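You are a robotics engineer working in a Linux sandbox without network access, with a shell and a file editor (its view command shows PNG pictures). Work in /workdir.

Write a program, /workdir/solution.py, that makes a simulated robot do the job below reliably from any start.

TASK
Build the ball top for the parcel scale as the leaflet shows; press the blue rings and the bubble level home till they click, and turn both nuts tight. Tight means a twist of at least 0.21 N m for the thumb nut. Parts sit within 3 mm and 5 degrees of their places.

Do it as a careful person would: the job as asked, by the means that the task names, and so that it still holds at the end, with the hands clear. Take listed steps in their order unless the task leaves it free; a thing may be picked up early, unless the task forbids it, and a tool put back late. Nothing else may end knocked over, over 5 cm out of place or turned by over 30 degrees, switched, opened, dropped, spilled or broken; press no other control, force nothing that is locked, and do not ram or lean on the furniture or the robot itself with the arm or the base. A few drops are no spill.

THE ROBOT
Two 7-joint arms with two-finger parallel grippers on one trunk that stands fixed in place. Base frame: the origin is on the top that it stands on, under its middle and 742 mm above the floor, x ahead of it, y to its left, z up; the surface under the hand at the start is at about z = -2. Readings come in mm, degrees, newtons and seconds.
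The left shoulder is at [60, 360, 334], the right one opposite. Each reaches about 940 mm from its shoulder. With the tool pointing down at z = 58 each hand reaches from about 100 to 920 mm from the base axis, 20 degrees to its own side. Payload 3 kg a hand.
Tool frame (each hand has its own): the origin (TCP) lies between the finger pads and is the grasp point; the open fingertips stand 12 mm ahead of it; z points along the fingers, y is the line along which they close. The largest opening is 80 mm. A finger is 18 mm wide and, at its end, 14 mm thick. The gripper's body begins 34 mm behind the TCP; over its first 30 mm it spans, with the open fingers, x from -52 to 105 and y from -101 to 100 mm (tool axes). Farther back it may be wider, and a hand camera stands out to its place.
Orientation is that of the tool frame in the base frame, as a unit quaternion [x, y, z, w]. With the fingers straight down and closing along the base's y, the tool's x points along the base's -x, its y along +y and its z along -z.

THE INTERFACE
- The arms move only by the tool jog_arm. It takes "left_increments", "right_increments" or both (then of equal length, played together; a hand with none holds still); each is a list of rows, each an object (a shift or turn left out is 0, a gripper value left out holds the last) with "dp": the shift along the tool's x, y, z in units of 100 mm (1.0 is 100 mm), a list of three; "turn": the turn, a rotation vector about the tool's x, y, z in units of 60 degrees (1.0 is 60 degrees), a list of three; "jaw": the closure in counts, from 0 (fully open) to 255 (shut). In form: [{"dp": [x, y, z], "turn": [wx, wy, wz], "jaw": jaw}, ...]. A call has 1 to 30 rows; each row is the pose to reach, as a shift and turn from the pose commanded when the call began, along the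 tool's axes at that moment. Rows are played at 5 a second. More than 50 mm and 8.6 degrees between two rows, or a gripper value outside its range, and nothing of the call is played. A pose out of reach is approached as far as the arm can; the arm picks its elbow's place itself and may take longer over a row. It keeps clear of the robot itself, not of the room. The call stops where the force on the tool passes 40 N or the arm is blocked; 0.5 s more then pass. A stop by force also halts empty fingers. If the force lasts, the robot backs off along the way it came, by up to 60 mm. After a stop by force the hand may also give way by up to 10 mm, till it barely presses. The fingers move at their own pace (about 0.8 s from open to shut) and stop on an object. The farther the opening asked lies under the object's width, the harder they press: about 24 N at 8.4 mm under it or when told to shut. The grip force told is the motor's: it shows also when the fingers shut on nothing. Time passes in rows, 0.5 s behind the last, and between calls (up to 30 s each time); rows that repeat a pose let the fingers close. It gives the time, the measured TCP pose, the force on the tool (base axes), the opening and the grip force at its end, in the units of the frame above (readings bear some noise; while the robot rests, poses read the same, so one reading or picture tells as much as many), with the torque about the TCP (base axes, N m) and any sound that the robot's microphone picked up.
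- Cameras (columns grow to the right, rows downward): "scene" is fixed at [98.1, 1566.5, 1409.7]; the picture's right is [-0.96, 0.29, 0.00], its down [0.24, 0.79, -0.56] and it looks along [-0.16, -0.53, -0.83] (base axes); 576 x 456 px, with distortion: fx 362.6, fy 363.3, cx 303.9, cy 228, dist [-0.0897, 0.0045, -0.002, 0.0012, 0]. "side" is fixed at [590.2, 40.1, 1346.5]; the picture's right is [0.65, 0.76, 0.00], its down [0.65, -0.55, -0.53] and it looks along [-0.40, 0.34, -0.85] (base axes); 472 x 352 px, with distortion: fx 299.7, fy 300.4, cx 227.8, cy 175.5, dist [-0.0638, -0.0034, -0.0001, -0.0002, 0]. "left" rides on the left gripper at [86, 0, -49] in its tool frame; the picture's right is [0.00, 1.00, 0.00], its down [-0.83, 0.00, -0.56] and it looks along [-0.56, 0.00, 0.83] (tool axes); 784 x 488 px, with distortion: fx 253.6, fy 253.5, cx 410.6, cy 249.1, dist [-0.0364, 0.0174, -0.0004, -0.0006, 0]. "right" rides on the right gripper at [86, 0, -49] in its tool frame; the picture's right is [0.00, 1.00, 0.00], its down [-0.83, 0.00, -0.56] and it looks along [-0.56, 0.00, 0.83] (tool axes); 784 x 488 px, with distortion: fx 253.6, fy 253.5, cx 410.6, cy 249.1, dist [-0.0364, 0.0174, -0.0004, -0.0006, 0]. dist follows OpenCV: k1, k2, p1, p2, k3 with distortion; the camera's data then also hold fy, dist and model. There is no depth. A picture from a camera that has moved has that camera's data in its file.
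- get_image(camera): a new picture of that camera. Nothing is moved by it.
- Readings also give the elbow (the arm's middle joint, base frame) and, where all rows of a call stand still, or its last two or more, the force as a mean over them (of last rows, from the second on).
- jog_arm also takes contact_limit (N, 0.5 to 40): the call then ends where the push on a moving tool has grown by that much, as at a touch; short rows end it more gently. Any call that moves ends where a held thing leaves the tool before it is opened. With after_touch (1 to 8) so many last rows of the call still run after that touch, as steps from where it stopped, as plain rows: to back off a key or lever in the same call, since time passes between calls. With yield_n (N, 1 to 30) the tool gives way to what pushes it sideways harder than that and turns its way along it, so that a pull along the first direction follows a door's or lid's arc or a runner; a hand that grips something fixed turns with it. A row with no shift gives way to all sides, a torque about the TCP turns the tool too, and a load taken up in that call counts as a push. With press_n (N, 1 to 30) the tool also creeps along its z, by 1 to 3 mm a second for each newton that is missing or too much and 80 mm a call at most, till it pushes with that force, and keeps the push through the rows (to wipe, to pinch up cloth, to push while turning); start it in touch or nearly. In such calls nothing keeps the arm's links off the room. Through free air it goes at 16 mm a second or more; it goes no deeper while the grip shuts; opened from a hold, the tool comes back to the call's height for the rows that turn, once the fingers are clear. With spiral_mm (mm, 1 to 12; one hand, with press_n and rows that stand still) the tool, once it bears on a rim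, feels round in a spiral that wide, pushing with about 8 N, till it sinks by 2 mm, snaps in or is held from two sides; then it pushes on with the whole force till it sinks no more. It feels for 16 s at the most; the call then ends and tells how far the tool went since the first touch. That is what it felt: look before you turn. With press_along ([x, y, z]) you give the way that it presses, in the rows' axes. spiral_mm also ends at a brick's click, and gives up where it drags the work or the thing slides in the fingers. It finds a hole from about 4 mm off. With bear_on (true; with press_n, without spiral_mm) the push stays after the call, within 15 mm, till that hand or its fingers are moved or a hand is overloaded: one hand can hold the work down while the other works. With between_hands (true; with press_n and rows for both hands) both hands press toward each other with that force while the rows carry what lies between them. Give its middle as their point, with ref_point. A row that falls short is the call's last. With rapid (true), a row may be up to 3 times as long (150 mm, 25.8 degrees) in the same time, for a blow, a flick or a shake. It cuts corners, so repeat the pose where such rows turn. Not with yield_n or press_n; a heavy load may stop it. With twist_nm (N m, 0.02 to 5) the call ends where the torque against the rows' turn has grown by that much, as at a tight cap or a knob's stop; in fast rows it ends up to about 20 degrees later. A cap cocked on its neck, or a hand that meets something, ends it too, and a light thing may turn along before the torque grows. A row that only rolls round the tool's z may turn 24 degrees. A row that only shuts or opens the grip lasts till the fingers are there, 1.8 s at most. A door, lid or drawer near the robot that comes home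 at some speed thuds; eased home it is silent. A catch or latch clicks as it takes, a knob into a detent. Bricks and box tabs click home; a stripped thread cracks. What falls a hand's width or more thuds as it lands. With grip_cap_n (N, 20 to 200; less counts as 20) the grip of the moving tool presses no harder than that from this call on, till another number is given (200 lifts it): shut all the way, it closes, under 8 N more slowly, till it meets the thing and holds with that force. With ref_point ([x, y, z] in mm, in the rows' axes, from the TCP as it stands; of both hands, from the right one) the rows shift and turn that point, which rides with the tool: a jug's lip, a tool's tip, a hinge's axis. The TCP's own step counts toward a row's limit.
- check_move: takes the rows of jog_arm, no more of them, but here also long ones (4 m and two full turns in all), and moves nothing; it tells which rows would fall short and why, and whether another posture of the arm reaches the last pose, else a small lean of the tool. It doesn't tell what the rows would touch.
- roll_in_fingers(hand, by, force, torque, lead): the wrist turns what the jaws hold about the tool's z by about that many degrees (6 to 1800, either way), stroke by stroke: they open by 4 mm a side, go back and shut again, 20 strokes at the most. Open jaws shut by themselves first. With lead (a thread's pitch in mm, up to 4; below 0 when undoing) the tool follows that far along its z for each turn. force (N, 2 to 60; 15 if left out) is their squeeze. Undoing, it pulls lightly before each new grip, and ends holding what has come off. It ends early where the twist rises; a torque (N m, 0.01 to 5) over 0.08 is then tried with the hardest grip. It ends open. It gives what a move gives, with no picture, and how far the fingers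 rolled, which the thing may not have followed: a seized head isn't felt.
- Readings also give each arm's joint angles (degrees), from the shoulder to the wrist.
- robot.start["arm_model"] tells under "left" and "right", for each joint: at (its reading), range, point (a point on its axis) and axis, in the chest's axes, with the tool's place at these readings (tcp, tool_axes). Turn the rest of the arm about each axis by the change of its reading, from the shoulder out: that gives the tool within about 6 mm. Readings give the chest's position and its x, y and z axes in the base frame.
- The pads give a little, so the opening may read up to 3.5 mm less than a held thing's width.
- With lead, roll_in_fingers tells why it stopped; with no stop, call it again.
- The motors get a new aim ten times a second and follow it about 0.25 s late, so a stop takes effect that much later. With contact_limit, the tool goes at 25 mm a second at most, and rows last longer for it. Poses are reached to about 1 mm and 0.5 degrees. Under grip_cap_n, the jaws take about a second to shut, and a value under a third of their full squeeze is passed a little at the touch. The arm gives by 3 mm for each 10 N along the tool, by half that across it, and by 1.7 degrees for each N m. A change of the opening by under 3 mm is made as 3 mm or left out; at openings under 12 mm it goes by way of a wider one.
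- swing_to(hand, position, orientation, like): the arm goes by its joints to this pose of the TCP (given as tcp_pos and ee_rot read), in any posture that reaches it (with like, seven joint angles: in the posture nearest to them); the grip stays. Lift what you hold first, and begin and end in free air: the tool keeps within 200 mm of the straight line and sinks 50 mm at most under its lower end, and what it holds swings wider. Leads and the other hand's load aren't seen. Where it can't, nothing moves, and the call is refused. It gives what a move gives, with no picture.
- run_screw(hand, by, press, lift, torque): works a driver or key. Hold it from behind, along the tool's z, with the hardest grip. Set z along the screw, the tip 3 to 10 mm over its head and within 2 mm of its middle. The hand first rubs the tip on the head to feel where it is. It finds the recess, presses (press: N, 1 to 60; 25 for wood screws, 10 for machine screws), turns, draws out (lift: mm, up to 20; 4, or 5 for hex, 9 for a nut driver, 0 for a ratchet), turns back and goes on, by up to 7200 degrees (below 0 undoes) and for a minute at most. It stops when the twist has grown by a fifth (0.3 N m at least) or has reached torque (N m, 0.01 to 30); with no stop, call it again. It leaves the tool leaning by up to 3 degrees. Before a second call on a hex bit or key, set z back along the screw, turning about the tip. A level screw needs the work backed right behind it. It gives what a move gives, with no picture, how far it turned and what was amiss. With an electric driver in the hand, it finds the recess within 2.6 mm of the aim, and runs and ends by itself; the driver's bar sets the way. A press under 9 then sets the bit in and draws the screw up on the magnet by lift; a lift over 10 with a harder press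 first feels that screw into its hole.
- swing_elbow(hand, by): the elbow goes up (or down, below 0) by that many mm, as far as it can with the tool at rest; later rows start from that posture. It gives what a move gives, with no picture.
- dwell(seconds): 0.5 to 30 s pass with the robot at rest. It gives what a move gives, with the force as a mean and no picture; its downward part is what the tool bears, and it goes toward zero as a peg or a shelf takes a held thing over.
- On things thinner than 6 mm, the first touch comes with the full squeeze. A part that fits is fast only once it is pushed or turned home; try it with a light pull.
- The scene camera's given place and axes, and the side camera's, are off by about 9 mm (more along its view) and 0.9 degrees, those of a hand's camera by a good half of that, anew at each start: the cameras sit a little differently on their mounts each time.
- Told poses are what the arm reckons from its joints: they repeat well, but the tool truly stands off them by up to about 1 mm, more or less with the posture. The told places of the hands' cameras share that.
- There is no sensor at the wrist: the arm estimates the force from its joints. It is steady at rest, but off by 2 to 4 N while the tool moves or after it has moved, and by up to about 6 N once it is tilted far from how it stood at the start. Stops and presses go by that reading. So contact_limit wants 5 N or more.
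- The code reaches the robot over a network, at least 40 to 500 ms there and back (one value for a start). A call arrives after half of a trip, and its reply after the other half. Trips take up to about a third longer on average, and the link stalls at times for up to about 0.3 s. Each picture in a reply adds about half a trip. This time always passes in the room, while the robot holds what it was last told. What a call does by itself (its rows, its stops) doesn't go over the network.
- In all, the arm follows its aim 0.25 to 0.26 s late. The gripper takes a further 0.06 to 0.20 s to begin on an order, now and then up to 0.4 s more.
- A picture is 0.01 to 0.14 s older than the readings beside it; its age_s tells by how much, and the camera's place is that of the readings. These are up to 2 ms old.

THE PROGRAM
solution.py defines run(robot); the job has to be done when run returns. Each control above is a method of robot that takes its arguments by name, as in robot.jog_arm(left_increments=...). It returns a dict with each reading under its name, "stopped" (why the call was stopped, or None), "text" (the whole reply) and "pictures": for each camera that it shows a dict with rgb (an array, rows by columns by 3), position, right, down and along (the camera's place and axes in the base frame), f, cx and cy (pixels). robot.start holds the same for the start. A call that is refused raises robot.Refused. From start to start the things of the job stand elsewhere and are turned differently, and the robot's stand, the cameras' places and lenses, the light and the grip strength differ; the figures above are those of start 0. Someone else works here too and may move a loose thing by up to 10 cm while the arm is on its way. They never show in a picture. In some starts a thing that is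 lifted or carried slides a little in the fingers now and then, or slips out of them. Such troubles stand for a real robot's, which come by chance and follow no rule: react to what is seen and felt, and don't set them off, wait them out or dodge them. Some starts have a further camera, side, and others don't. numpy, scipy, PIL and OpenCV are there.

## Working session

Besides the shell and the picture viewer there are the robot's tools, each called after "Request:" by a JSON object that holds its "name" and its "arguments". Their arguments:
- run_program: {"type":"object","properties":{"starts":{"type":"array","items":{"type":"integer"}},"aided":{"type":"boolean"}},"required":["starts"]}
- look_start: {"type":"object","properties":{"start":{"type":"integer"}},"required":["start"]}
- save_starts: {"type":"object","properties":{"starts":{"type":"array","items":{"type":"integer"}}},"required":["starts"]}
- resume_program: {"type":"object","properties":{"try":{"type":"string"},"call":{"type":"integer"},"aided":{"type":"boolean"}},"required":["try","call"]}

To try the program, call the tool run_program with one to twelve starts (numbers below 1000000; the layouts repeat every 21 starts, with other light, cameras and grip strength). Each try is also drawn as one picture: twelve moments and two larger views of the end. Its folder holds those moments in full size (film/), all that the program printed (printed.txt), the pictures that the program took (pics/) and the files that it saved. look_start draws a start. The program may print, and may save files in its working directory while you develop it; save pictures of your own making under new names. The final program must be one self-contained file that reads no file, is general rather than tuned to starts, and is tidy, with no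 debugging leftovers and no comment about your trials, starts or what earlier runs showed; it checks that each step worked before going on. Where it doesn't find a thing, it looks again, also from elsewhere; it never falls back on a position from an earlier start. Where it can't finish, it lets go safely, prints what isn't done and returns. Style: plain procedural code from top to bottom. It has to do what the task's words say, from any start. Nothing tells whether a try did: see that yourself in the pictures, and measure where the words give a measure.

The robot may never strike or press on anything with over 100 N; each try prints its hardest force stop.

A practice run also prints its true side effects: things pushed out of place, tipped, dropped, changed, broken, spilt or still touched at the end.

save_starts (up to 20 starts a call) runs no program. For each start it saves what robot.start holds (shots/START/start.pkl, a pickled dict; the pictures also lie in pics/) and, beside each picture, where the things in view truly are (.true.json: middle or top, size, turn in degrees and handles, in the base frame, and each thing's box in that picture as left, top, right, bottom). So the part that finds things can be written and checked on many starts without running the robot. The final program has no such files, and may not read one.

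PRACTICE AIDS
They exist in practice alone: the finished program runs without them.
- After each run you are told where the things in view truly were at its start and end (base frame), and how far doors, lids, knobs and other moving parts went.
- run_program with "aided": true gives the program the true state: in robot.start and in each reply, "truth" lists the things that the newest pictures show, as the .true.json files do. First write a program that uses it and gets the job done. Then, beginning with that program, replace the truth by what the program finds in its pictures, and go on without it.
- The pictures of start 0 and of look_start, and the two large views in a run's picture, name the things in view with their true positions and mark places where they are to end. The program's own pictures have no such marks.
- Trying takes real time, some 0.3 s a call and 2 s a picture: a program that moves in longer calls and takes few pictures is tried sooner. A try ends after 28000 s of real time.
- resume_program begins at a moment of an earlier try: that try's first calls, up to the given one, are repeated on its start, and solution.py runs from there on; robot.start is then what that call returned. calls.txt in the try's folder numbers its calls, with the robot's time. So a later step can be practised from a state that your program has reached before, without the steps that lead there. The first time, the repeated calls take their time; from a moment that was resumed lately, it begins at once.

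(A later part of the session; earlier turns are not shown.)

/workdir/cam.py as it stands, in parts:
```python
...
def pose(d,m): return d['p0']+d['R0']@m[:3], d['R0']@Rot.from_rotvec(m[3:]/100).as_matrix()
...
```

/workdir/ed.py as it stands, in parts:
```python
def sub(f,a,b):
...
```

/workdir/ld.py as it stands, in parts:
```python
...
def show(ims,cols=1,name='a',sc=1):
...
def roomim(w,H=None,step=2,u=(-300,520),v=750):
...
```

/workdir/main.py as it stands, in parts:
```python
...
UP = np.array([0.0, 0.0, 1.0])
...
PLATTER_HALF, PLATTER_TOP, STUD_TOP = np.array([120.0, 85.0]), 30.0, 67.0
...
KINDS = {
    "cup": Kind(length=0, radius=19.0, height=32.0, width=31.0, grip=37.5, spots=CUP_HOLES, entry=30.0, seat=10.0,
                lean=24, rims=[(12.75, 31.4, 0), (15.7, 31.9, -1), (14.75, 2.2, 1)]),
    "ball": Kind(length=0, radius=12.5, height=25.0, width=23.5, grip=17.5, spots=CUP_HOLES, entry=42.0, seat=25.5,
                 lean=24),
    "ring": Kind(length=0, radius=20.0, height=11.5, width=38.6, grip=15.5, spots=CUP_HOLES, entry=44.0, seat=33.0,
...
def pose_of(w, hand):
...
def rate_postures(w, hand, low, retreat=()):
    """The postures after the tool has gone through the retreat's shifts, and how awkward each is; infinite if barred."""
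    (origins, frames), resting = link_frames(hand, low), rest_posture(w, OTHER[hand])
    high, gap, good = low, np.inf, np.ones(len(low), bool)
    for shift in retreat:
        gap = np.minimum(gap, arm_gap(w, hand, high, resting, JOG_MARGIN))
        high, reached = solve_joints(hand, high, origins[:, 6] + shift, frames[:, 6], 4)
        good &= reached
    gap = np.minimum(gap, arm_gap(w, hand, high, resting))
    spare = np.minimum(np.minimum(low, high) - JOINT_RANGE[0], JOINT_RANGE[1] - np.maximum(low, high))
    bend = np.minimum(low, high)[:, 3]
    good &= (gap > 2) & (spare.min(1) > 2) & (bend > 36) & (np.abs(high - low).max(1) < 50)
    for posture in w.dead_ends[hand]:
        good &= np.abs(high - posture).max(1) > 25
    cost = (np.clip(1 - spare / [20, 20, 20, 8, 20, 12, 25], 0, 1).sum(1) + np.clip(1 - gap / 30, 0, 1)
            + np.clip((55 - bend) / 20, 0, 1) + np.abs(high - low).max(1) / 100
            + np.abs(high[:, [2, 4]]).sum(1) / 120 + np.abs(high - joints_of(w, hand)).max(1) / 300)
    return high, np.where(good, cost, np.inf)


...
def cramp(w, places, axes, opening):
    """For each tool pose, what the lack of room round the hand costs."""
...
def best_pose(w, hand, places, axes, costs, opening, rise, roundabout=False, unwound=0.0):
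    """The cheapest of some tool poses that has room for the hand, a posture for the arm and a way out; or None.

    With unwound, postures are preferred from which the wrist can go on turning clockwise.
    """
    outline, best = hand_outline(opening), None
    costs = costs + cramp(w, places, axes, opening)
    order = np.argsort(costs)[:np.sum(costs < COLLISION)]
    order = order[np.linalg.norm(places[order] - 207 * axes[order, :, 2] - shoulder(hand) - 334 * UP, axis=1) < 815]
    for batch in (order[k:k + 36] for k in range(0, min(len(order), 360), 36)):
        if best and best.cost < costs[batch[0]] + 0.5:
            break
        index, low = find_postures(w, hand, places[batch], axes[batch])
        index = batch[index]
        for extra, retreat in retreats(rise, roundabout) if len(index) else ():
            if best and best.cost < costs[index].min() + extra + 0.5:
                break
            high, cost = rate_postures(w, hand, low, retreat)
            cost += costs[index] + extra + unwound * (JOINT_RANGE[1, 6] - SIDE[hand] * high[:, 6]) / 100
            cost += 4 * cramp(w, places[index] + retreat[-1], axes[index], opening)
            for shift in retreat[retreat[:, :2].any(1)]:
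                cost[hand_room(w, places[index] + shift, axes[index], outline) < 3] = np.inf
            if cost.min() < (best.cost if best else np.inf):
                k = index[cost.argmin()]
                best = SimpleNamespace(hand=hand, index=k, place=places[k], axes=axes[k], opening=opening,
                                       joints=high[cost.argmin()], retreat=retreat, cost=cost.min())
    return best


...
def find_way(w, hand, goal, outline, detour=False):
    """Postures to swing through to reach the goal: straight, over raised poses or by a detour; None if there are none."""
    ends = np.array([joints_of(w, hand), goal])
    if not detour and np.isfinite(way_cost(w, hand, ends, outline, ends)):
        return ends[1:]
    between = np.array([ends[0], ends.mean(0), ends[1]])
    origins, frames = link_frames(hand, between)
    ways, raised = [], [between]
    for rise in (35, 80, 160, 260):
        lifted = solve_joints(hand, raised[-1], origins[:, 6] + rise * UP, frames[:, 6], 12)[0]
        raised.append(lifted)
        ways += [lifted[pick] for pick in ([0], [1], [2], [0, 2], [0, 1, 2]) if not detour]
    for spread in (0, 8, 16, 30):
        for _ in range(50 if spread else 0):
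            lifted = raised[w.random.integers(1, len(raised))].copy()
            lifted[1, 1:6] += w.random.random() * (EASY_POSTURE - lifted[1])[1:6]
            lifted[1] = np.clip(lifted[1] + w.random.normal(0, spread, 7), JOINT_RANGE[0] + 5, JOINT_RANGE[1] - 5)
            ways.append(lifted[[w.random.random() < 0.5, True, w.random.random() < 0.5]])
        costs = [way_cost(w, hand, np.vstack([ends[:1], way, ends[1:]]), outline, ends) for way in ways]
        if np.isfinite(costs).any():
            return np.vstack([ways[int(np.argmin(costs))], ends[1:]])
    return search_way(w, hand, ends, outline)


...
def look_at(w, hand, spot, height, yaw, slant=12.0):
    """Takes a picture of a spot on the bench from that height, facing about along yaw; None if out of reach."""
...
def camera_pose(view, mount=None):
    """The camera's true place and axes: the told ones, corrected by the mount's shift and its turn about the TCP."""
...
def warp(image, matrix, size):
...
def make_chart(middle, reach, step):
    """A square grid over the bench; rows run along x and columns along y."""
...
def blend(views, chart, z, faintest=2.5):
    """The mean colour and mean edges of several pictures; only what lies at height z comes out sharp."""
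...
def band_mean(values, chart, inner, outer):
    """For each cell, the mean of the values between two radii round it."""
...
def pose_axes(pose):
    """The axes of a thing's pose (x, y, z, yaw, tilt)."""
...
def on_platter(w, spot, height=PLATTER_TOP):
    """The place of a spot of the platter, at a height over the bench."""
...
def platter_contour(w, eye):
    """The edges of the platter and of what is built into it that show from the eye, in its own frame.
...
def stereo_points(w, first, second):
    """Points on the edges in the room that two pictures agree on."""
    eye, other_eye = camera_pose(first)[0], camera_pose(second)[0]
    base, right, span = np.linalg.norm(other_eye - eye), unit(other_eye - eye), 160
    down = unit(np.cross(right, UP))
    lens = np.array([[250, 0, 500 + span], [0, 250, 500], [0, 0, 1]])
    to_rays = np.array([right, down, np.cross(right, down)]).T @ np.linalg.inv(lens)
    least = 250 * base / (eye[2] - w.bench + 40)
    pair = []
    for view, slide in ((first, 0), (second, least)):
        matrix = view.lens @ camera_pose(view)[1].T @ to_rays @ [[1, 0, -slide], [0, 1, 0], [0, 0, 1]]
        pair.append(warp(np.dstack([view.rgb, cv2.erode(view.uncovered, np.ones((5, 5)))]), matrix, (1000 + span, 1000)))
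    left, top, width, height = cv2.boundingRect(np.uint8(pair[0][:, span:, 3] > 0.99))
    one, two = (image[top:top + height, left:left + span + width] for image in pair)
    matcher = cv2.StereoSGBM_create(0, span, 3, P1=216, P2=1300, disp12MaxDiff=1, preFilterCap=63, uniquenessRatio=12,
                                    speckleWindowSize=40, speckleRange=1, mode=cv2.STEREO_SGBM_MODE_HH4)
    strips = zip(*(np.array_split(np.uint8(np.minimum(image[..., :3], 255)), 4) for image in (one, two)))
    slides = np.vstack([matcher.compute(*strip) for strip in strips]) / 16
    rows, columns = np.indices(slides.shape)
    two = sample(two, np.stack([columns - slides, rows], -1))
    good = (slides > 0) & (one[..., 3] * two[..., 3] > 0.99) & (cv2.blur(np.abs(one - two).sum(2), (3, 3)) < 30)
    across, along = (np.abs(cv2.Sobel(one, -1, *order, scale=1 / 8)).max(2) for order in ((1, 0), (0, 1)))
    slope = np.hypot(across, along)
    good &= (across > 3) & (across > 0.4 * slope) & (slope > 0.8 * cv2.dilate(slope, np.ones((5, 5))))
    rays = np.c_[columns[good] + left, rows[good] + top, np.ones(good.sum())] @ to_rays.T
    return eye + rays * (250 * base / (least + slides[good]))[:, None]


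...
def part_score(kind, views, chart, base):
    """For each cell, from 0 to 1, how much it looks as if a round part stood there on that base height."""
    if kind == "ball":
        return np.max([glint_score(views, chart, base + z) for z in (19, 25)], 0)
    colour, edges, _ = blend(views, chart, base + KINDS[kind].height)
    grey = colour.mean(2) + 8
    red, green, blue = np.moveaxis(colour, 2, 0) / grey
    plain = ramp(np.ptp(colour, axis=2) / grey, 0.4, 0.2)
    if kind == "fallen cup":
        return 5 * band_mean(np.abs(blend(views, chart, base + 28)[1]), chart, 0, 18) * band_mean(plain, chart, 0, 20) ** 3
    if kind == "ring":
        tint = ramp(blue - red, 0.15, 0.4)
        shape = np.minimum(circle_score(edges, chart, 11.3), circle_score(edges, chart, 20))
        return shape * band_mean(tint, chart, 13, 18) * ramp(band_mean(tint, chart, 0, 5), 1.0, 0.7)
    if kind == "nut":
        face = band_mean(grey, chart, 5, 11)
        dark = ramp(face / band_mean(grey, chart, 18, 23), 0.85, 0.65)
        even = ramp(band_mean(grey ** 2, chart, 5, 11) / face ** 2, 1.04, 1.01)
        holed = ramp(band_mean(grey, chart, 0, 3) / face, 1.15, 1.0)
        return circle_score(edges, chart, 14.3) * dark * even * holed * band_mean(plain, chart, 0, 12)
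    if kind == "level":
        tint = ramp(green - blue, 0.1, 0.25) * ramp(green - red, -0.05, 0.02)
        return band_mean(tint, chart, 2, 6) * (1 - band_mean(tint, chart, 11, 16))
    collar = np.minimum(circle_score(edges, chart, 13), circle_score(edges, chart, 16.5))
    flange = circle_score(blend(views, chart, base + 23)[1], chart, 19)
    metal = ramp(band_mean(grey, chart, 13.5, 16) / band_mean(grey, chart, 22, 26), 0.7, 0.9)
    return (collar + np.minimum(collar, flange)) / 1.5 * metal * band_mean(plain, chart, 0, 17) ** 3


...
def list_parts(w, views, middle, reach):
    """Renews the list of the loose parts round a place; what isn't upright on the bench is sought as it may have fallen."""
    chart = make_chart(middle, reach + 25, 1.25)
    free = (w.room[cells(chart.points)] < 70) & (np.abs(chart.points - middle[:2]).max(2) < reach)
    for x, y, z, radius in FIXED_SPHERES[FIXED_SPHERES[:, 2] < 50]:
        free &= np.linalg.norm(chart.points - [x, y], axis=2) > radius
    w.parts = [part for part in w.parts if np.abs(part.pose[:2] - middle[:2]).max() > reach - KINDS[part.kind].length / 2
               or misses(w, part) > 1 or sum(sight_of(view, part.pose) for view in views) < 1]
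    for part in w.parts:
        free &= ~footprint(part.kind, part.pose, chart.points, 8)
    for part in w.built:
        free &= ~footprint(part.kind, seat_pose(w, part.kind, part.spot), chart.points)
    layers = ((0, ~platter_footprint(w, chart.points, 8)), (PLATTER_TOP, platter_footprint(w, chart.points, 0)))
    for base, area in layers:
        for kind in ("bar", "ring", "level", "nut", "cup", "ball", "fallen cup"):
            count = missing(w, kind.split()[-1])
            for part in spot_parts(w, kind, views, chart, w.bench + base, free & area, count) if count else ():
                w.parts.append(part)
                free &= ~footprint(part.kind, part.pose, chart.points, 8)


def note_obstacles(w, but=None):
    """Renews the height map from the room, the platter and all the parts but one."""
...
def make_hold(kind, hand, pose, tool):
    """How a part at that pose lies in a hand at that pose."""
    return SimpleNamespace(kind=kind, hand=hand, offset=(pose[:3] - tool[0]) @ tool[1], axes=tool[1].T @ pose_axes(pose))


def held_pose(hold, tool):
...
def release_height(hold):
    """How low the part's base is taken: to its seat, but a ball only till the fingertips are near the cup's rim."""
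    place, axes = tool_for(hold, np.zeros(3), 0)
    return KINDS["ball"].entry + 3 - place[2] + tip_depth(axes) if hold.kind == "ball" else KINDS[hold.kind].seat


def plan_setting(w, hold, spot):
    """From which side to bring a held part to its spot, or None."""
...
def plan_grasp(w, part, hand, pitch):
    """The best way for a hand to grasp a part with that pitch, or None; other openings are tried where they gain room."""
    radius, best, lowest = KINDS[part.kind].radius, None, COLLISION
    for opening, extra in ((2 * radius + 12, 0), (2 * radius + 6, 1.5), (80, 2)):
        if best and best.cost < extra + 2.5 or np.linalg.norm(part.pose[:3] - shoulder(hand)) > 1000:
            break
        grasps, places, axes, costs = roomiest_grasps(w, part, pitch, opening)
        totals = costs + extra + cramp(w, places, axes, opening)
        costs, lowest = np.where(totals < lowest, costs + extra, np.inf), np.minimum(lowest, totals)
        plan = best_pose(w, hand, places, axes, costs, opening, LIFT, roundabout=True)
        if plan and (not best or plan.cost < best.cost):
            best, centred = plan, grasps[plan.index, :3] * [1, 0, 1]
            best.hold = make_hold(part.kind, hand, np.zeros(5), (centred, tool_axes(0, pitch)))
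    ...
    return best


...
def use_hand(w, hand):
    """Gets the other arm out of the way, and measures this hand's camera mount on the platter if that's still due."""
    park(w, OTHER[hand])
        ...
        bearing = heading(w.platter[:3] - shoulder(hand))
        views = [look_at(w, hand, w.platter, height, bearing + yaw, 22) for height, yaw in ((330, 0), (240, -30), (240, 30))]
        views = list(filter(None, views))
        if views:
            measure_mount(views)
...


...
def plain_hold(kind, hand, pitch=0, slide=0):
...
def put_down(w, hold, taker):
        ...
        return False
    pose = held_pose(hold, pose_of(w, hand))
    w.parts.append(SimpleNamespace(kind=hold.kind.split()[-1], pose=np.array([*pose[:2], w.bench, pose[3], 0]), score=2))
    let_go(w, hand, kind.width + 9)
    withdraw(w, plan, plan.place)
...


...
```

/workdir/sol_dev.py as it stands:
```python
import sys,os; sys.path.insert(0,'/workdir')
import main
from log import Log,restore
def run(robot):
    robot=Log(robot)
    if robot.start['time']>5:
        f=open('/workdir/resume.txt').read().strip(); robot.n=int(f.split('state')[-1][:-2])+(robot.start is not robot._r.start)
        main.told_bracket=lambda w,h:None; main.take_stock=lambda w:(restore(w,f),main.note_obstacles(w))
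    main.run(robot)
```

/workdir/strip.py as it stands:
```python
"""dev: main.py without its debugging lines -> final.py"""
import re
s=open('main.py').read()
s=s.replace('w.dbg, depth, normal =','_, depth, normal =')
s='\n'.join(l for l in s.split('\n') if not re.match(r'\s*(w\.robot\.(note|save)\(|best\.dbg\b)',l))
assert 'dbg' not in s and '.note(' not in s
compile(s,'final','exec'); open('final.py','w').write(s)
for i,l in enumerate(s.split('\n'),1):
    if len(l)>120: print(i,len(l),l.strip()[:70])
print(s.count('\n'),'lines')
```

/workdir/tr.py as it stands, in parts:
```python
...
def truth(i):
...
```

```bash
cd /workdir && cat src/40_camera.py src/50_platter.py
```

```text
# ---------------------------------------------------------------- cameras

def take_picture(w, hand):
    return make_view(w, hand, w.robot.get_image(camera=hand)["pictures"][hand])


def told_camera(picture):
    axes = np.array([picture["right"], picture["down"], picture["along"]]).T
    return np.array(picture["position"], float), Rotation.from_matrix(axes).as_matrix()


def told_bracket(w, hand):
    """The camera's place and axes in the tool frame, as the robot tells them."""
    (place, axes), (tcp, tool) = told_camera(w.reading["pictures"][hand]), pose_of(w, hand)
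    return (place - tcp) @ tool, tool.T @ axes


def make_view(w, hand, picture):
    """An undistorted, colour-balanced picture with its camera's data."""
    (place, axes), (offset, slant) = told_camera(picture), w.bracket[hand]
    lens = np.array([[picture["f"], 0, picture["cx"]], [0, picture.get("fy", picture["f"]), picture["cy"]], [0, 0, 1]])
    view = SimpleNamespace(hand=hand, tool=(place - axes @ slant.T @ offset, axes @ slant.T), bracket=(offset, slant),
                           mount=w.mount[hand], lens=lens, joints=joints_of(w, hand),
                           opening=w.reading[hand + "_opening"])
    rgb = np.asarray(picture["rgb"])[..., :3].astype(np.float32)
    source = cv2.initUndistortRectifyMap(lens, np.array(picture.get("dist", np.zeros(5)), float), None, lens,
                                         rgb.shape[1::-1], cv2.CV_32FC2)[0]
    rgb = sample(cv2.GaussianBlur(rgb, (0, 0), 0.7), source, cv2.INTER_CUBIC)
    inside = sample(np.ones(rgb.shape[:2]), source, cv2.INTER_NEAREST)
    view.inside = cv2.erode(np.uint8(inside), np.ones((7, 7)), borderValue=0)
    mask_robot(view)
    mask_tall_things(w, view)
    seen = rgb[::4, ::4][view.clear[::4, ::4] >= min(view.clear.mean() > 0.05, 1)] + 1
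    bright = seen[seen.sum(1) >= np.median(seen.sum(1))]
    cast = np.median(bright / bright.mean(1, keepdims=True), 0)
    view.rgb = np.float16(np.maximum(rgb, 0) * np.float32(135 / np.median(bright) / cast))
    return view


def coarse_rays(view):
    """The directions in which every fourth pixel looks."""
    rows, columns = np.indices(view.inside.shape)[:, 2::4, 2::4]
    return unit(np.stack([columns, rows, 0 * rows + 1], -1) @ (camera_pose(view)[1] @ np.linalg.inv(view.lens)).T)


def without(mask, hidden):
    return mask * (cv2.resize(hidden.astype(np.float32), mask.shape[::-1]) == 0)


def mask_robot(view):
    """Marks the pixels that the fingers, the palm and the arm cover."""
    slack, view.uncovered = 1.5 if view.mount.any() else 7.0, view.inside.copy()
    blocks = [[(17 + slack, y, z) for y in (-110, 110) for z in (-33 + slack, -50)]]
    for side in (1, -1):
        for section in ([(1, 14, 12), (1, 15, -11)], [(6, 15, -9), (10, 29, -34)]):
            blocks.append([(x, side * (view.opening / 2 + y), z + slack) for x in (-10, 10)
                           for inner, outer, z in section for y in (inner - slack, outer + slack)])
    for block in blocks:
        corners = project(view, view.tool[0] + np.array(block) @ view.tool[1].T)
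        cv2.fillConvexPoly(view.uncovered, cv2.convexHull(np.rint(corners).astype(np.int32)), 0)
    spheres = arm_spheres(view.hand, *link_frames(view.hand, view.joints))[0] - camera_pose(view)[0]
    grazing = np.sqrt(np.maximum((spheres ** 2).sum(1) - (SPHERES[:, 4] + 8) ** 2, 0))
    view.uncovered = without(view.uncovered, (coarse_rays(view) @ spheres.T > grazing)[..., :FIRST_WRIST_SPHERE].any(2))


def mask_tall_things(w, view):
    """Marks the pixels that have a clear sight of the bench."""
    eye, rays = camera_pose(view)[0], coarse_rays(view)
    run, hidden = rays[..., :2] / np.maximum(-rays[..., 2:], 0.05), rays[..., 2] > -0.1
    for height in np.arange(50, min(eye[2] - w.bench, w.tall.max()), 10):
        hidden |= w.tall[cells(eye[:2] + run * (eye[2] - w.bench - height))] > height
    view.clear = without(view.uncovered, hidden)


def camera_pose(view, mount=None):
    """The camera's true place and axes: the told ones, corrected by the mount's shift and its turn about the TCP."""
    mount = view.mount if mount is None else mount
    axes = view.tool[1] @ turn(mount[3:])
    return view.tool[0] + view.tool[1] @ mount[:3] + axes @ view.bracket[0], axes @ view.bracket[1]


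def project(view, points, mount=None):
    place, axes = camera_pose(view, mount)
    rays = (points - place) @ axes @ view.lens.T
    return rays[..., :2] / np.maximum(rays[..., 2:], 1e-3)


def sample(image, pixels, interpolation=cv2.INTER_LINEAR):
    """The image's values at a two-dimensional array of pixels; 0 outside."""
    return cv2.remap(np.float32(image), np.float32(pixels), None, interpolation)


def warp(image, matrix, size):
    return cv2.warpPerspective(np.float32(image), matrix, size, flags=cv2.WARP_INVERSE_MAP | cv2.INTER_LINEAR)


def make_chart(middle, reach, step):
    """A square grid over the bench; rows run along x and columns along y."""
    ticks = np.arange(-round(reach / step), round(reach / step) + 1) * step
    return SimpleNamespace(points=middle[:2] + np.stack(np.meshgrid(ticks, ticks, indexing="ij"), -1), step=step)


def flatten(view, chart, z, image=None):
    """The picture, or an image made from it, laid flat on a chart at height z, and how well it shows each cell."""
    place, axes = camera_pose(view)
    corner = np.append(chart.points[0, 0], z) - place
    matrix = view.lens @ axes.T @ np.array([[0, chart.step, 0], [chart.step, 0, 0], corner]).T
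    rgb, clear = (warp(layer, matrix, chart.points.shape[:2]) for layer in (view.rgb if image is None else image, view.clear))
    ticks = np.arange(len(rgb)) * chart.step
    square = (corner[0] + ticks)[:, None] ** 2 + (corner[1] + ticks) ** 2 + corner[2] ** 2
    return rgb, (cv2.erode(clear, np.ones((3, 3))) > 0.99) * ((300 * corner[2] / square) ** 2).astype(np.float32)


def edge_field(rgb, faintest):
    """Edges as complex numbers: the size is up to 1, the angle is twice that of the edge's normal."""
    slope = cv2.Sobel(rgb, -1, 0, 1, scale=1 / 8) + 1j * cv2.Sobel(rgb, -1, 1, 0, scale=1 / 8)
    field = (slope * slope).sum(-1) / 3
    return field / (np.abs(field) + faintest ** 2)


def as_planes(numbers):
    return np.stack([numbers.real, numbers.imag], -1).astype(np.float32)


def blend(views, chart, z, faintest=2.5):
    """The mean colour and mean edges of several pictures; only what lies at height z comes out sharp."""
    colour = edges = 0
    total = 1e-6
    for view in views:
        rgb, weight = flatten(view, chart, z)
        colour, total = colour + rgb * weight[..., None], total + weight
        edges = edges + edge_field(rgb, faintest) * weight
    return colour / total[..., None], edges / total, total


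def circle_score(edges, chart, radius):
    """For each cell, how much of a circle round it runs along edges, up to 1."""
    offsets = make_chart(np.zeros(2), radius + 2 * chart.step, chart.step).points @ [1, 1j]
    band = np.exp(-((np.abs(offsets) - radius) / (0.8 * chart.step)) ** 2)
    kernel = band / band.sum() * np.exp(2j * np.angle(offsets))
    return cv2.filter2D(edges.real.copy(), -1, kernel.real) + cv2.filter2D(edges.imag.copy(), -1, kernel.imag)


def band_mean(values, chart, inner, outer):
    """For each cell, the mean of the values between two radii round it."""
    distance = np.linalg.norm(make_chart(np.zeros(2), outer + chart.step, chart.step).points, axis=2)
    band = ((distance >= inner) & (distance <= outer)).astype(np.float32)
    return cv2.filter2D(values.astype(np.float32), -1, band / band.sum())


def peaks(score, chart, apart, count):
    """The best maxima of a score that lie well apart, as places and values."""
    score, points, places, values = score.copy(), chart.points[:len(score), :len(score)], [], []
    for _ in range(count):
        best = np.unravel_index(score.argmax(), score.shape)
        window = tuple(slice(max(k - int(apart / chart.step), 0), k + int(apart / chart.step) + 1) for k in best)
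        places.append(points[window][score[window] >= score[best] - 0.03].mean(0))
        values.append(score[best])
        score[window] = -1
    return np.array(places), np.array(values)


def circle(middle, radius, count=40):
    """Points on a level circle, each with its tangent."""
    angle = np.arange(count) * 2 * np.pi / count
    cos, sin = np.cos(angle), np.sin(angle)
    return np.stack([middle + radius * np.c_[cos, sin, 0 * cos], np.c_[-sin, cos, 0 * cos]], 1)


def line(start, end, count):
    """Points on a straight edge, each with its tangent."""
    points = np.linspace(start, end, 2 * count + 1)[1::2]
    return np.stack([points, np.broadcast_to(unit(np.subtract(end, start)), points.shape)], 1)


def rectangle(half, z, counts):
    corners = np.c_[np.multiply(half, [(1, 1), (-1, 1), (-1, -1), (1, -1)]), np.full(4, z)]
    return np.vstack([line(corners[i - 1], corners[i], counts[1 - i % 2]) for i in range(4)])


def facing(contour, eye):
    """How squarely the upright wall at each point of a level contour faces the eye; below 0 it faces away."""
    return (unit(eye - contour[:, 0]) * np.cross(contour[:, 1], UP)).sum(1)


def pose_axes(pose):
    """The axes of a thing's pose (x, y, z, yaw, tilt)."""
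    return turn([0, 0, pose[3]]) @ turn([0, pose[4], 0])


def placed(contour, pose):
    return contour @ pose_axes(pose).T + [pose[:3], np.zeros(3)]


def eye_of(view, pose):
    """Where the camera is in a thing's own frame."""
    return (camera_pose(view)[0] - pose[:3]) @ pose_axes(pose)


def find_edges(view, contour, reach):
    """For each point of a contour, the nearest clear edge across it: its pixel, its normal and a weight."""
    pixels = project(view, contour[:, 0])
    along = unit(project(view, contour[:, 0] + 0.1 * contour[:, 1]) - pixels)
    across, steps = along[:, ::-1] * [-1, 1], np.arange(-reach - 1, reach + 1.1, 0.5)
    probes = pixels[:, None] + steps[:, None] * across[:, None]
    rgb = np.float32(view.rgb)
    profile = sum(sample(rgb, probes + k * along[:, None], cv2.INTER_CUBIC) for k in (-1, 0, 1)) / 3
    slope = np.sqrt(((profile[:, 2:] - profile[:, :-2]) ** 2).mean(2))
    before, here, after, steps = slope[:, :-2], slope[:, 1:-1], slope[:, 2:], steps[2:-2]
    best = np.argmax(here * np.exp(-0.5 * (steps / reach) ** 2) * (here >= before) * (here >= after), 1)
    before, here, after = (a[np.arange(len(best)), best] for a in (before, here, after))
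    offset = steps[best] + 0.25 * np.clip((before - after) / (before - 2 * here + after - 1e-6), -1, 1)
    seen = sample(view.clear, probes).min(1) > 0.99
    weight = seen * (here >= np.maximum(before, after)) * np.clip((here - 1.2) / 4, 0, 1)
    return SimpleNamespace(pixels=pixels + offset[:, None] * across, across=across, weight=weight, seen=seen,
                           offset=offset, reach=reach)


def misfit(view, points, edges, mount=None):
    """How far the points lie off their edges, in pixels, with the far ones played down."""
    off, scale = ((project(view, points, mount) - edges.pixels) * edges.across).sum(1), max(edges.reach / 6, 0.4)
    return edges.weight * scale * np.sign(off) * np.sqrt(np.log1p((off / scale) ** 2))


def fit_pose(views, contour_of, pose, spread, reaches, calibrate=False):
    """Fits a thing's pose, known to about spread, to the edges in pictures; with calibrate, their mount's turn too.

    Gives the pose and the share of the thing's contour that then lies on edges.
    """
    mount, start = views[0].mount, np.concatenate([pose, np.zeros(3 * calibrate)])
    guess = np.concatenate([pose, mount[3:]])[:len(start)]
    spread = np.concatenate([spread, [MOUNT_TURN] * 3])[:len(start)]

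    def errors(x):
        tried = np.concatenate([mount[:3], x[5:]]) if calibrate else None
        return np.concatenate([misfit(view, placed(contour, x)[:, 0], found, tried)
                               for view, contour, found in zip(views, contours, edges)] + [2 * (x - start) / spread])

    for reach in reaches:
        contours = [contour_of(eye_of(view, guess)) for view in views]
        edges = [find_edges(view, placed(contour, guess), reach) for view, contour in zip(views, contours)]
        guess = least_squares(errors, guess, max_nfev=20).x
        if calibrate:
            mount[3:] = guess[5:]
    edges = [find_edges(view, placed(contour, guess), 2) for view, contour in zip(views, contours)]
    met = sum(((found.weight > 0.1) & (np.abs(found.offset) < 1)).sum() for found in edges)
    return guess[:5], met / max(sum(found.seen.sum() for found in edges), 0.2 * len(contours[0]))


def best_shift(views, contour_of, pose, shifts, spread):
    """The pose, of those shifted so, whose contour runs best along the pictures' edges, and how well it does."""
    score = -0.05 * np.log1p(((shifts / spread) ** 2).sum(1))
    for view in views:
        points, tangents = placed(contour_of(eye_of(view, pose)), pose).transpose(1, 0, 2)
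        along = unit(project(view, points + 0.1 * tangents) - project(view, points)) @ [1j, 1]
        edges = as_planes(edge_field(np.float32(view.rgb), 3.0) * view.clear)
        met = [(sample(edges, project(view, points + batch[:, None])) * as_planes(-along ** 2)).sum(2).mean(1)
               for batch in np.array_split(shifts, len(shifts) // 3000 + 1)]
        score += np.concatenate(met) / len(views)
    return np.concatenate([pose[:3] + shifts[score.argmax()], pose[3:]]), score.max()


def shift_grid(*reaches, step=0.5):
    return np.stack(np.meshgrid(*(np.arange(-r, r + step / 2, step) for r in reaches)), -1).reshape(-1, 3)


def measure_mount(views):
    """Finds the camera's shift on its mount from the dark blocks of the wide open fingers."""
    blocks = np.vstack([line(*np.multiply(edge, (1, side, 1)), 7) for edge in BLOCK_EDGES for side in (1, -1)])
    rgb = np.median([view.rgb for view in views[::len(views) // 12 + 1]], 0)
    steady = SimpleNamespace(**{**vars(views[0]), "tool": (np.zeros(3), np.eye(3)), "clear": views[0].inside})
    steady.rgb, shifts = np.clip(rgb, 45, 80), shift_grid(12, 12, 22, step=1) @ steady.bracket[1].T
    pose = best_shift([steady], lambda eye: blocks, np.zeros(5), shifts, 20)[0]
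    steady.rgb = rgb
    steady.mount[:3] -= fit_pose([steady], lambda eye: blocks, pose, (9, 9, 9, 0.01, 0.01), (4, 2, 2))[0][:3]
    for view in views:
        mask_robot(view)


# ---------------------------------------------------------------- the platter

def on_platter(w, spot, height=PLATTER_TOP):
    """The place of a spot of the platter, at a height over the bench."""
    return w.platter[:3] + pose_axes(w.platter) @ [spot[0], spot[1], height - PLATTER_TOP]


def seat_pose(w, kind, spot):
    return np.array([*on_platter(w, spot, KINDS[kind].seat), w.platter[3], 0])


def platter_footprint(w, points, margin):
    return (np.abs((points - w.platter[:2]) @ pose_axes(w.platter)[:2, :2]) < PLATTER_HALF + margin).all(-1)


def platter_contour(w, eye):
    """The edges of the platter and of what is built into it that show from the eye, in its own frame.

    An edge of its top is left out where the side below it shows as a mere sliver.
    """
    top, foot = (rectangle(PLATTER_HALF, z, (40, 40)) for z in (0, -PLATTER_TOP))
    pieces = [top[np.abs(facing(top, eye) - 0.1) > 0.1], foot[facing(foot, eye) > 0.1][::3]]
    for spot in set(CUP_HOLES + [LEVEL_HOLE]) - {part.spot for part in w.built}:
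        pieces.append(circle((*spot, 0), LEVEL_HOLE_RADIUS if spot == LEVEL_HOLE else CUP_HOLE_RADIUS, 30))
    uppermost = {part.spot: part.kind for part in w.built if part.kind != "ball"}
    things = [(kind, np.array([*spot, KINDS[kind].seat - PLATTER_TOP, 0, 0])) for spot, kind in uppermost.items()]
    for kind, pose in things:
        own = part_contour(kind, eye - pose[:3])
        free = np.hypot(*own[:, 0, :2].T) > 12 if kind == "ring" else own[:, 0, 2] + pose[2] > -1
        pieces.append(placed(own[free], pose))
    contour = np.vstack(pieces)
    for kind, pose in things:
        rise = pose[2] + KINDS[kind].height * np.array([[1], [0.7], [0.4]]) - contour[:, 0, 2]
        passes = contour[:, 0] + (eye - contour[:, 0]) * (rise / (eye[2] - contour[:, 0, 2]))[..., None]
        contour = contour[~(footprint(kind, pose, passes[..., :2]) & (rise > 2)).any(0)]
    return contour


def fit_platter(w, views, pose, spread, calibrate=False):
    return fit_pose(views, lambda eye: platter_contour(w, eye), pose, spread, (10, 6, 3, 2), calibrate)


def spot_platter(w, view, least_share=0.75, height_spread=20):
    """Looks all over a picture for the platter's edges and holes; gives its pose or None."""
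    chart, height, contour = make_chart(camera_pose(view)[0], 600, 3.0), w.bench + PLATTER_TOP, platter_contour(w, 900 * UP)
    edges, found = cv2.GaussianBlur(as_planes(blend([view], chart, height)[1]), (0, 0), 1), []
    for yaw in range(0, 360, 3):
        points, tangents = (placed(contour, (0, 0, 0, yaw, 0)) @ [1, 1j, 0]).T
        pattern = np.zeros((101, 101), complex)
        np.add.at(pattern, tuple(np.rint(as_planes(points) / chart.step + 50).astype(int).T), -tangents ** 2)
        (place,), (score,) = peaks(cv2.matchTemplate(edges, as_planes(pattern), cv2.TM_CCORR), chart, 9, 1)
        found.append((score, *(place + 50 * chart.step), height, yaw, 0))
    fits = [fit_platter(w, [view], np.array(pose), (20, 20, height_spread, 20, 0.001))
            for _, *pose in sorted(found)[-10:]]
    pose, share = max(fits, key=lambda fit: fit[1])
    return pose if share > least_share and abs(pose[2] - height) < 1.5 * height_spread else None
```

```bash
cd /workdir && cat > t53.py <<'E'
import sys
from t44 import *
print(w.platter,w.main)
w.built=[SimpleNamespace(kind=k,spot=s) for k in KINDS for s in KINDS[k].spots if k not in('nut','bar')]; w.parts=[]; note_obstacles(w)
for kind in('bar','nut'):
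 for spot in KINDS[kind].spots:
  for hand in SIDE:
   for pitch in (0,12,-12)[:1+2*(kind=='bar')]:
    p=plan_setting(w,plain_hold(kind,hand,pitch),spot)
    print(kind,spot,on_platter(w,spot).round(),hand,pitch,p and (p.place.round(),round(p.cost,1),p.joints.round()))
show([roomim(w,w.hand_maps[0]-2.5,step=2,u=(-300,520),v=600)])
E
python t53.py 014_start5; grep -l . runs/*_start5/log.txt runs/*_start26/log.txt runs/*_start47/log.txt 2>/dev/null | xargs wc -l
```

```text
[271.31 380.22  27.1   91.     0.  ] left
bar (0, 70) [201. 379.  27.] left 0 None
bar (0, 70) [201. 379.  27.] left 12 None
bar (0, 70) [201. 379.  27.] left -12 None
bar (0, 70) [201. 379.  27.] right 0 None
bar (0, 70) [201. 379.  27.] right 12 None
bar (0, 70) [201. 379.  27.] right -12 None
nut (-90, 70) [203. 289.  27.] left 0 None
nut (-90, 70) [203. 289.  27.] right 0 None
nut (90, 70) [200. 469.  27.] left 0 None
nut (90, 70) [200. 469.  27.] right 0 None
  34 runs/012_start5/log.txt
  63 runs/014_start5/log.txt
  25 runs/013_start26/log.txt
 122 total
```

View /workdir/v/a.png

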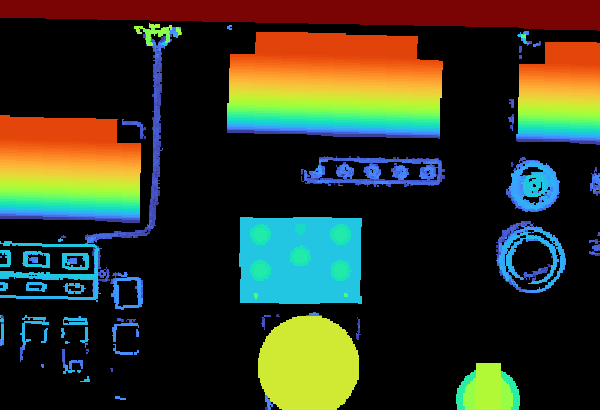

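```bash
cd /workdir && cat tr.py; python - <<'E'
from tr import truth
import numpy as np,os
for i in sorted((int(x) for x in os.listdir('shots') if x.isdigit()),key=lambda i:(i%21,i)):
    T=truth(i); T=T if isinstance(T,list) else list(T.values())
    p=[t for t in T if 'platter' in t['name']]
    if not p: print(i,'?'); continue
    p=p[0]; c=np.array(p['centre'][:2],float); a=np.radians(p['yaw']); R=np.array([[np.cos(a),-np.sin(a)],[np.sin(a),np.cos(a)]])
    s=[c+R@[x,70] for x in(-90,0,90)]
    print(i%21,i,c.astype(int),round(p['yaw']),'L',[int(np.hypot(*(q-[60,360]))) for q in s],'M',int(min(np.hypot(*q) for q in s)),end=' | ')
E
```

```text
import json, glob
def truth(i):
    out={}
    for f in glob.glob(f'shots/{i}/pics/*.true.json'):
        for x in json.load(open(f))['things']:
            out[(x['name'],tuple(x['centre']))]=x
    return list(out.values())
if __name__=='__main__':
    from collections import Counter
    for i in range(23):
        t=truth(i)
        print(i, dict(Counter(x['name'] for x in t)), [(x['name'],x['tilt'],x['size']) for x in t if x['tilt'] and x['name']!='steel ball'])
    print(set((x['name'],tuple(x['size'])) for i in range(23) for x in truth(i)))
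    print(set(k for i in range(23) for x in truth(i) for k in x))
0 0 [451 678] -103 L [618, 549, 488] M 760 | 0 21 [405 483] -103 L [475, 426, 393] M 590 | 0 42 [405 483] -103 L [475, 426, 393] M 590 | 0 63 [451 678] -103 L [618, 549, 488] M 760 | 1 1 [404 522] -101 L [490, 438, 400] M 619 | 1 22 [405 521] -101 L [491, 439, 400] M 619 | 2 2 [468 410] -123 L [523, 466, 422] M 562 | 2 23 [468 410] -123 L [523, 466, 422] M 562 | 3 3 [287 132] 174 L [435, 369, 316] M 203 | 3 24 [287 132] 174 L [435, 369, 316] M 203 | 4 4 [374 302] -100 L [398, 389, 400] M 472 | 4 25 [374 302] -100 L [398, 389, 400] M 472 | 5 5 [271 380] 91 L [159, 142, 176] M 352 | 5 26 [271 380] 91 L [159, 142, 176] M 352 | 5 47 [271 380] 91 L [159, 142, 176] M 352 | 5 68 [271 380] 91 L [159, 142, 176] M 352 | 6 6 [613 747] 53 L [569, 656, 744] M 876 | 6 27 [613 747] 53 L [569, 656, 744] M 876 | 6 48 [462 489] 53 L [308, 386, 468] M 578 | 6 69 [462 488] 53 L [308, 385, 467] M 577 | 6 90 [613 747] 53 L [569, 656, 744] M 876 | 6 111 [613 747] 53 L [569, 656, 744] M 876 | 6 132 [462 489] 53 L [308, 386, 468] M 578 | 7 7 [316 138] -84 L [340, 390, 452] M 398 | 7 28 [316 138] -84 L [340, 390, 452] M 398 | 8 8 [229  52] 168 L [463, 406, 363] M 126 | 8 29 [284  96] 168 L [460, 392, 336] M 187 | 9 9 [512 485] -129 L [582, 512, 449] M 630 | 9 30 [244 140] -84 L [273, 330, 400] M 328 | 9 51 [512 485] -129 L [582, 512, 449] M 630 | 10 10 [331 309] -96 L [351, 345, 362] M 445 | 11 11 [489 490] -119 L [561, 499, 446] M 631 | 12 12 [392 577] -100 L [509, 450, 402] M 651 | 12 33 [410 675] -100 L [584, 516, 456] M 737 | 13 13 [343  33] -99 L [442, 488, 544] M 403 | 14 14 [338 203] -101 L [373, 386, 418] M 402 | 15 15 [491 444] -120 L [551, 494, 447] M 605 | 16 16 [329 298] -90 L [340, 344, 371] M 449 | 17 17 [334  94] -101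 L [407, 442, 491] M 385 | 18 18 [351 279] -101 L [376, 371, 388] M 439 | 19 19 [335  47] 81 L [435, 365, 306] M 253 | 20 20 [345 304] -96 L [364, 360, 377] M 455 | 20 41 [345 304] -96 L [364, 360, 377] M 455 | 
```

```bash
cd /workdir && python - <<'E'
from ed import *
sub('20','''            cost += 4 * cramp(w, places[index] + retreat[-1], axes[index], opening)
''','''            tops = [places[index] + retreat[-1] - off_wall * np.append(w.wall[0], 0) for off_wall in (0, 25)]
            cost += 4 * np.minimum(*(cramp(w, top, axes[index], opening) for top in tops))
''')
sub('20',"The postures after the tool has gone through the retreat's shifts, and how awkward each is; infinite if barred.","The postures after the tool has gone through the retreat, and how awkward each is; infinite if barred.")
sub('20',"Postures to swing through to reach the goal: straight, over raised poses or by a detour; None if there are none.","Postures to swing through to reach the goal: straight, over raised poses or by a detour; or None.")
sub('40','''    rgb, clear = (warp(layer, matrix, chart.points.shape[:2]) for layer in (view.rgb if image is None else image, view.clear))
''','''    layers = view.rgb if image is None else image, view.clear
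    rgb, clear = (warp(layer, matrix, chart.points.shape[:2]) for layer in layers)
''')
sub('50','''    chart, height, contour = make_chart(camera_pose(view)[0], 600, 3.0), w.bench + PLATTER_TOP, platter_contour(w, 900 * UP)
''','''    chart, height = make_chart(camera_pose(view)[0], 600, 3.0), w.bench + PLATTER_TOP
    contour = platter_contour(w, 900 * UP)
''')
sub('55','''        pair.append(warp(np.dstack([view.rgb, cv2.erode(view.uncovered, np.ones((5, 5)))]), matrix, (1000 + span, 1000)))
''','''        layers = np.dstack([view.rgb, cv2.erode(view.uncovered, np.ones((5, 5)))])
        pair.append(warp(layers, matrix, (1000 + span, 1000)))
''')
sub('60','''        return 5 * band_mean(np.abs(blend(views, chart, base + 28)[1]), chart, 0, 18) * band_mean(plain, chart, 0, 20) ** 3
''','''        busy = band_mean(np.abs(blend(views, chart, base + 28)[1]), chart, 0, 18)
        return 5 * busy * band_mean(plain, chart, 0, 20) ** 3
''')
sub('60',"Renews the list of the loose parts round a place; what isn't upright on the bench is sought as it may have fallen.","Renews the list of the loose parts round a place: on the bench, and else fallen over or onto the platter.")
sub('60','''    w.parts = [part for part in w.parts if np.abs(part.pose[:2] - middle[:2]).max() > reach - KINDS[part.kind].length / 2
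''','''    w.parts = [part for part in w.parts
               if np.abs(part.pose[:2] - middle[:2]).max() > reach - KINDS[part.kind].length / 2
''')
sub('70','''    return SimpleNamespace(kind=kind, hand=hand, offset=(pose[:3] - tool[0]) @ tool[1], axes=tool[1].T @ pose_axes(pose))
''','''    place, axes = tool
    return SimpleNamespace(kind=kind, hand=hand, offset=(pose[:3] - place) @ axes, axes=axes.T @ pose_axes(pose))
''')
sub('70',"The best way for a hand to grasp a part with that pitch, or None; other openings are tried where they gain room.","The best way for a hand to grasp a part with that pitch, or None; other openings may gain room.")
sub('70','''        views = [look_at(w, hand, w.platter, height, bearing + yaw, 22) for height, yaw in ((330, 0), (240, -30), (240, 30))]
''','''        views = [look_at(w, hand, w.platter, height, bearing + yaw, 22)
                 for height, yaw in ((330, 0), (240, -30), (240, 30))]
''')
sub('70','''    pose = held_pose(hold, pose_of(w, hand))
    w.parts.append(SimpleNamespace(kind=hold.kind.split()[-1], pose=np.array([*pose[:2], w.bench, pose[3], 0]), score=2))
''','''    x, y, _, yaw, _ = held_pose(hold, pose_of(w, hand))
    w.parts.append(SimpleNamespace(kind=hold.kind.split()[-1], pose=np.array([x, y, w.bench, yaw, 0]), score=2))
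''')
E
sh build.sh; python strip.py; cp sol_dev.py solution.py; cat sm.py lg.sh at.sh
```

```text
1904 lines
"""sm.py NNN... : one-glance summary of runs"""
import sys,glob,re,numpy as np
for a in sys.argv[1:]:
  for d in sorted(glob.glob(f'runs/{a}*')):
    o=[]; st=[]
    for l in open(d+'/log.txt'):
        t=l.split(); n=t[0]
        if n=='STEP': m=re.search(r'\] (\w)\w+ ([\d.]+) (\w+) \S+ pitch (\S+)',l); o.append('|'+t[1][:2]+('R' if m[1]=='r' else '')+(m[4] if m[4]!='0' else '')+('~' if m[3]=='False' else ''))
        elif n=='FAILED': o.append(f' FAIL@{last}')
        elif n=='check': o.append(f'({t[-1]})' if t[-1][-1]!=')' and float(t[-1])<.6 else '')
        elif n=='looked': o.append(' look'+t[1][0])
        elif n=='fingertips': o.append(' tips'+t[1][0])
        elif n=='stroke':
            st.append(int(t[1]))
            if t[2]=='True' or abs(float(t[3]))>.25: o.append(f' {sum(st)}:{t[2][0]}{t[3]}')
        elif n=='held':
            v=np.array(re.findall(r'-?[\d.]+',l)[1:],float)
            if np.abs(v).max()>2: o.append(f' held{v.round().astype(int)}')
        elif n.isdigit():
            last=n
            if 'left the tool' in l: o.append(f' SLIP@{n}')
            if 'thud' in l: o.append(f' THUD@{n}')
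            if 'spira=' in l: o.append('s')
            if 'out of reach' in l: o.append(f' SHORT@{n}')
            if 'passed' in l or 'blocked' in l: o.append(f' HIT@{n}')
        elif n not in('saved','platter','seen','off','in','base'): o.append(' '+' '.join(t[:3]))
        if n=='STEP': st=[]
    print(d[5:],re.sub(' +',' ',''.join(o)))
#!/bin/sh
# lg.sh run [from-pattern]: compact log
sed -n "/${2:-STEP}/,\$p" runs/$1/log.txt | grep -v "^saved" | sed -e 's/ q \[[^]]*\]//' -e 's/np.float64//' -e 's/  */ /g' -e 's/stopped in row \([0-9]*\) ([a-z]* hand):/STOP\1/' -e 's/F changed by as much.*/touch/' -e 's/(the readings are.*//' -e 's/the left tool went since the first touch/went/' -e 's/jog_a //' -e 's/\[ /[/g' -e 's/ \]/]/g'| cut -c1-190
#!/bin/sh
# at.sh run from to: compact log between two call numbers
sh lg.sh $1 "^$2 " | sed "/^$3 /q" | sed -e 's/ Mz [^ ]*//' -e 's/s\/[0-9]* / /' | cut -c1-${4:-150}
```

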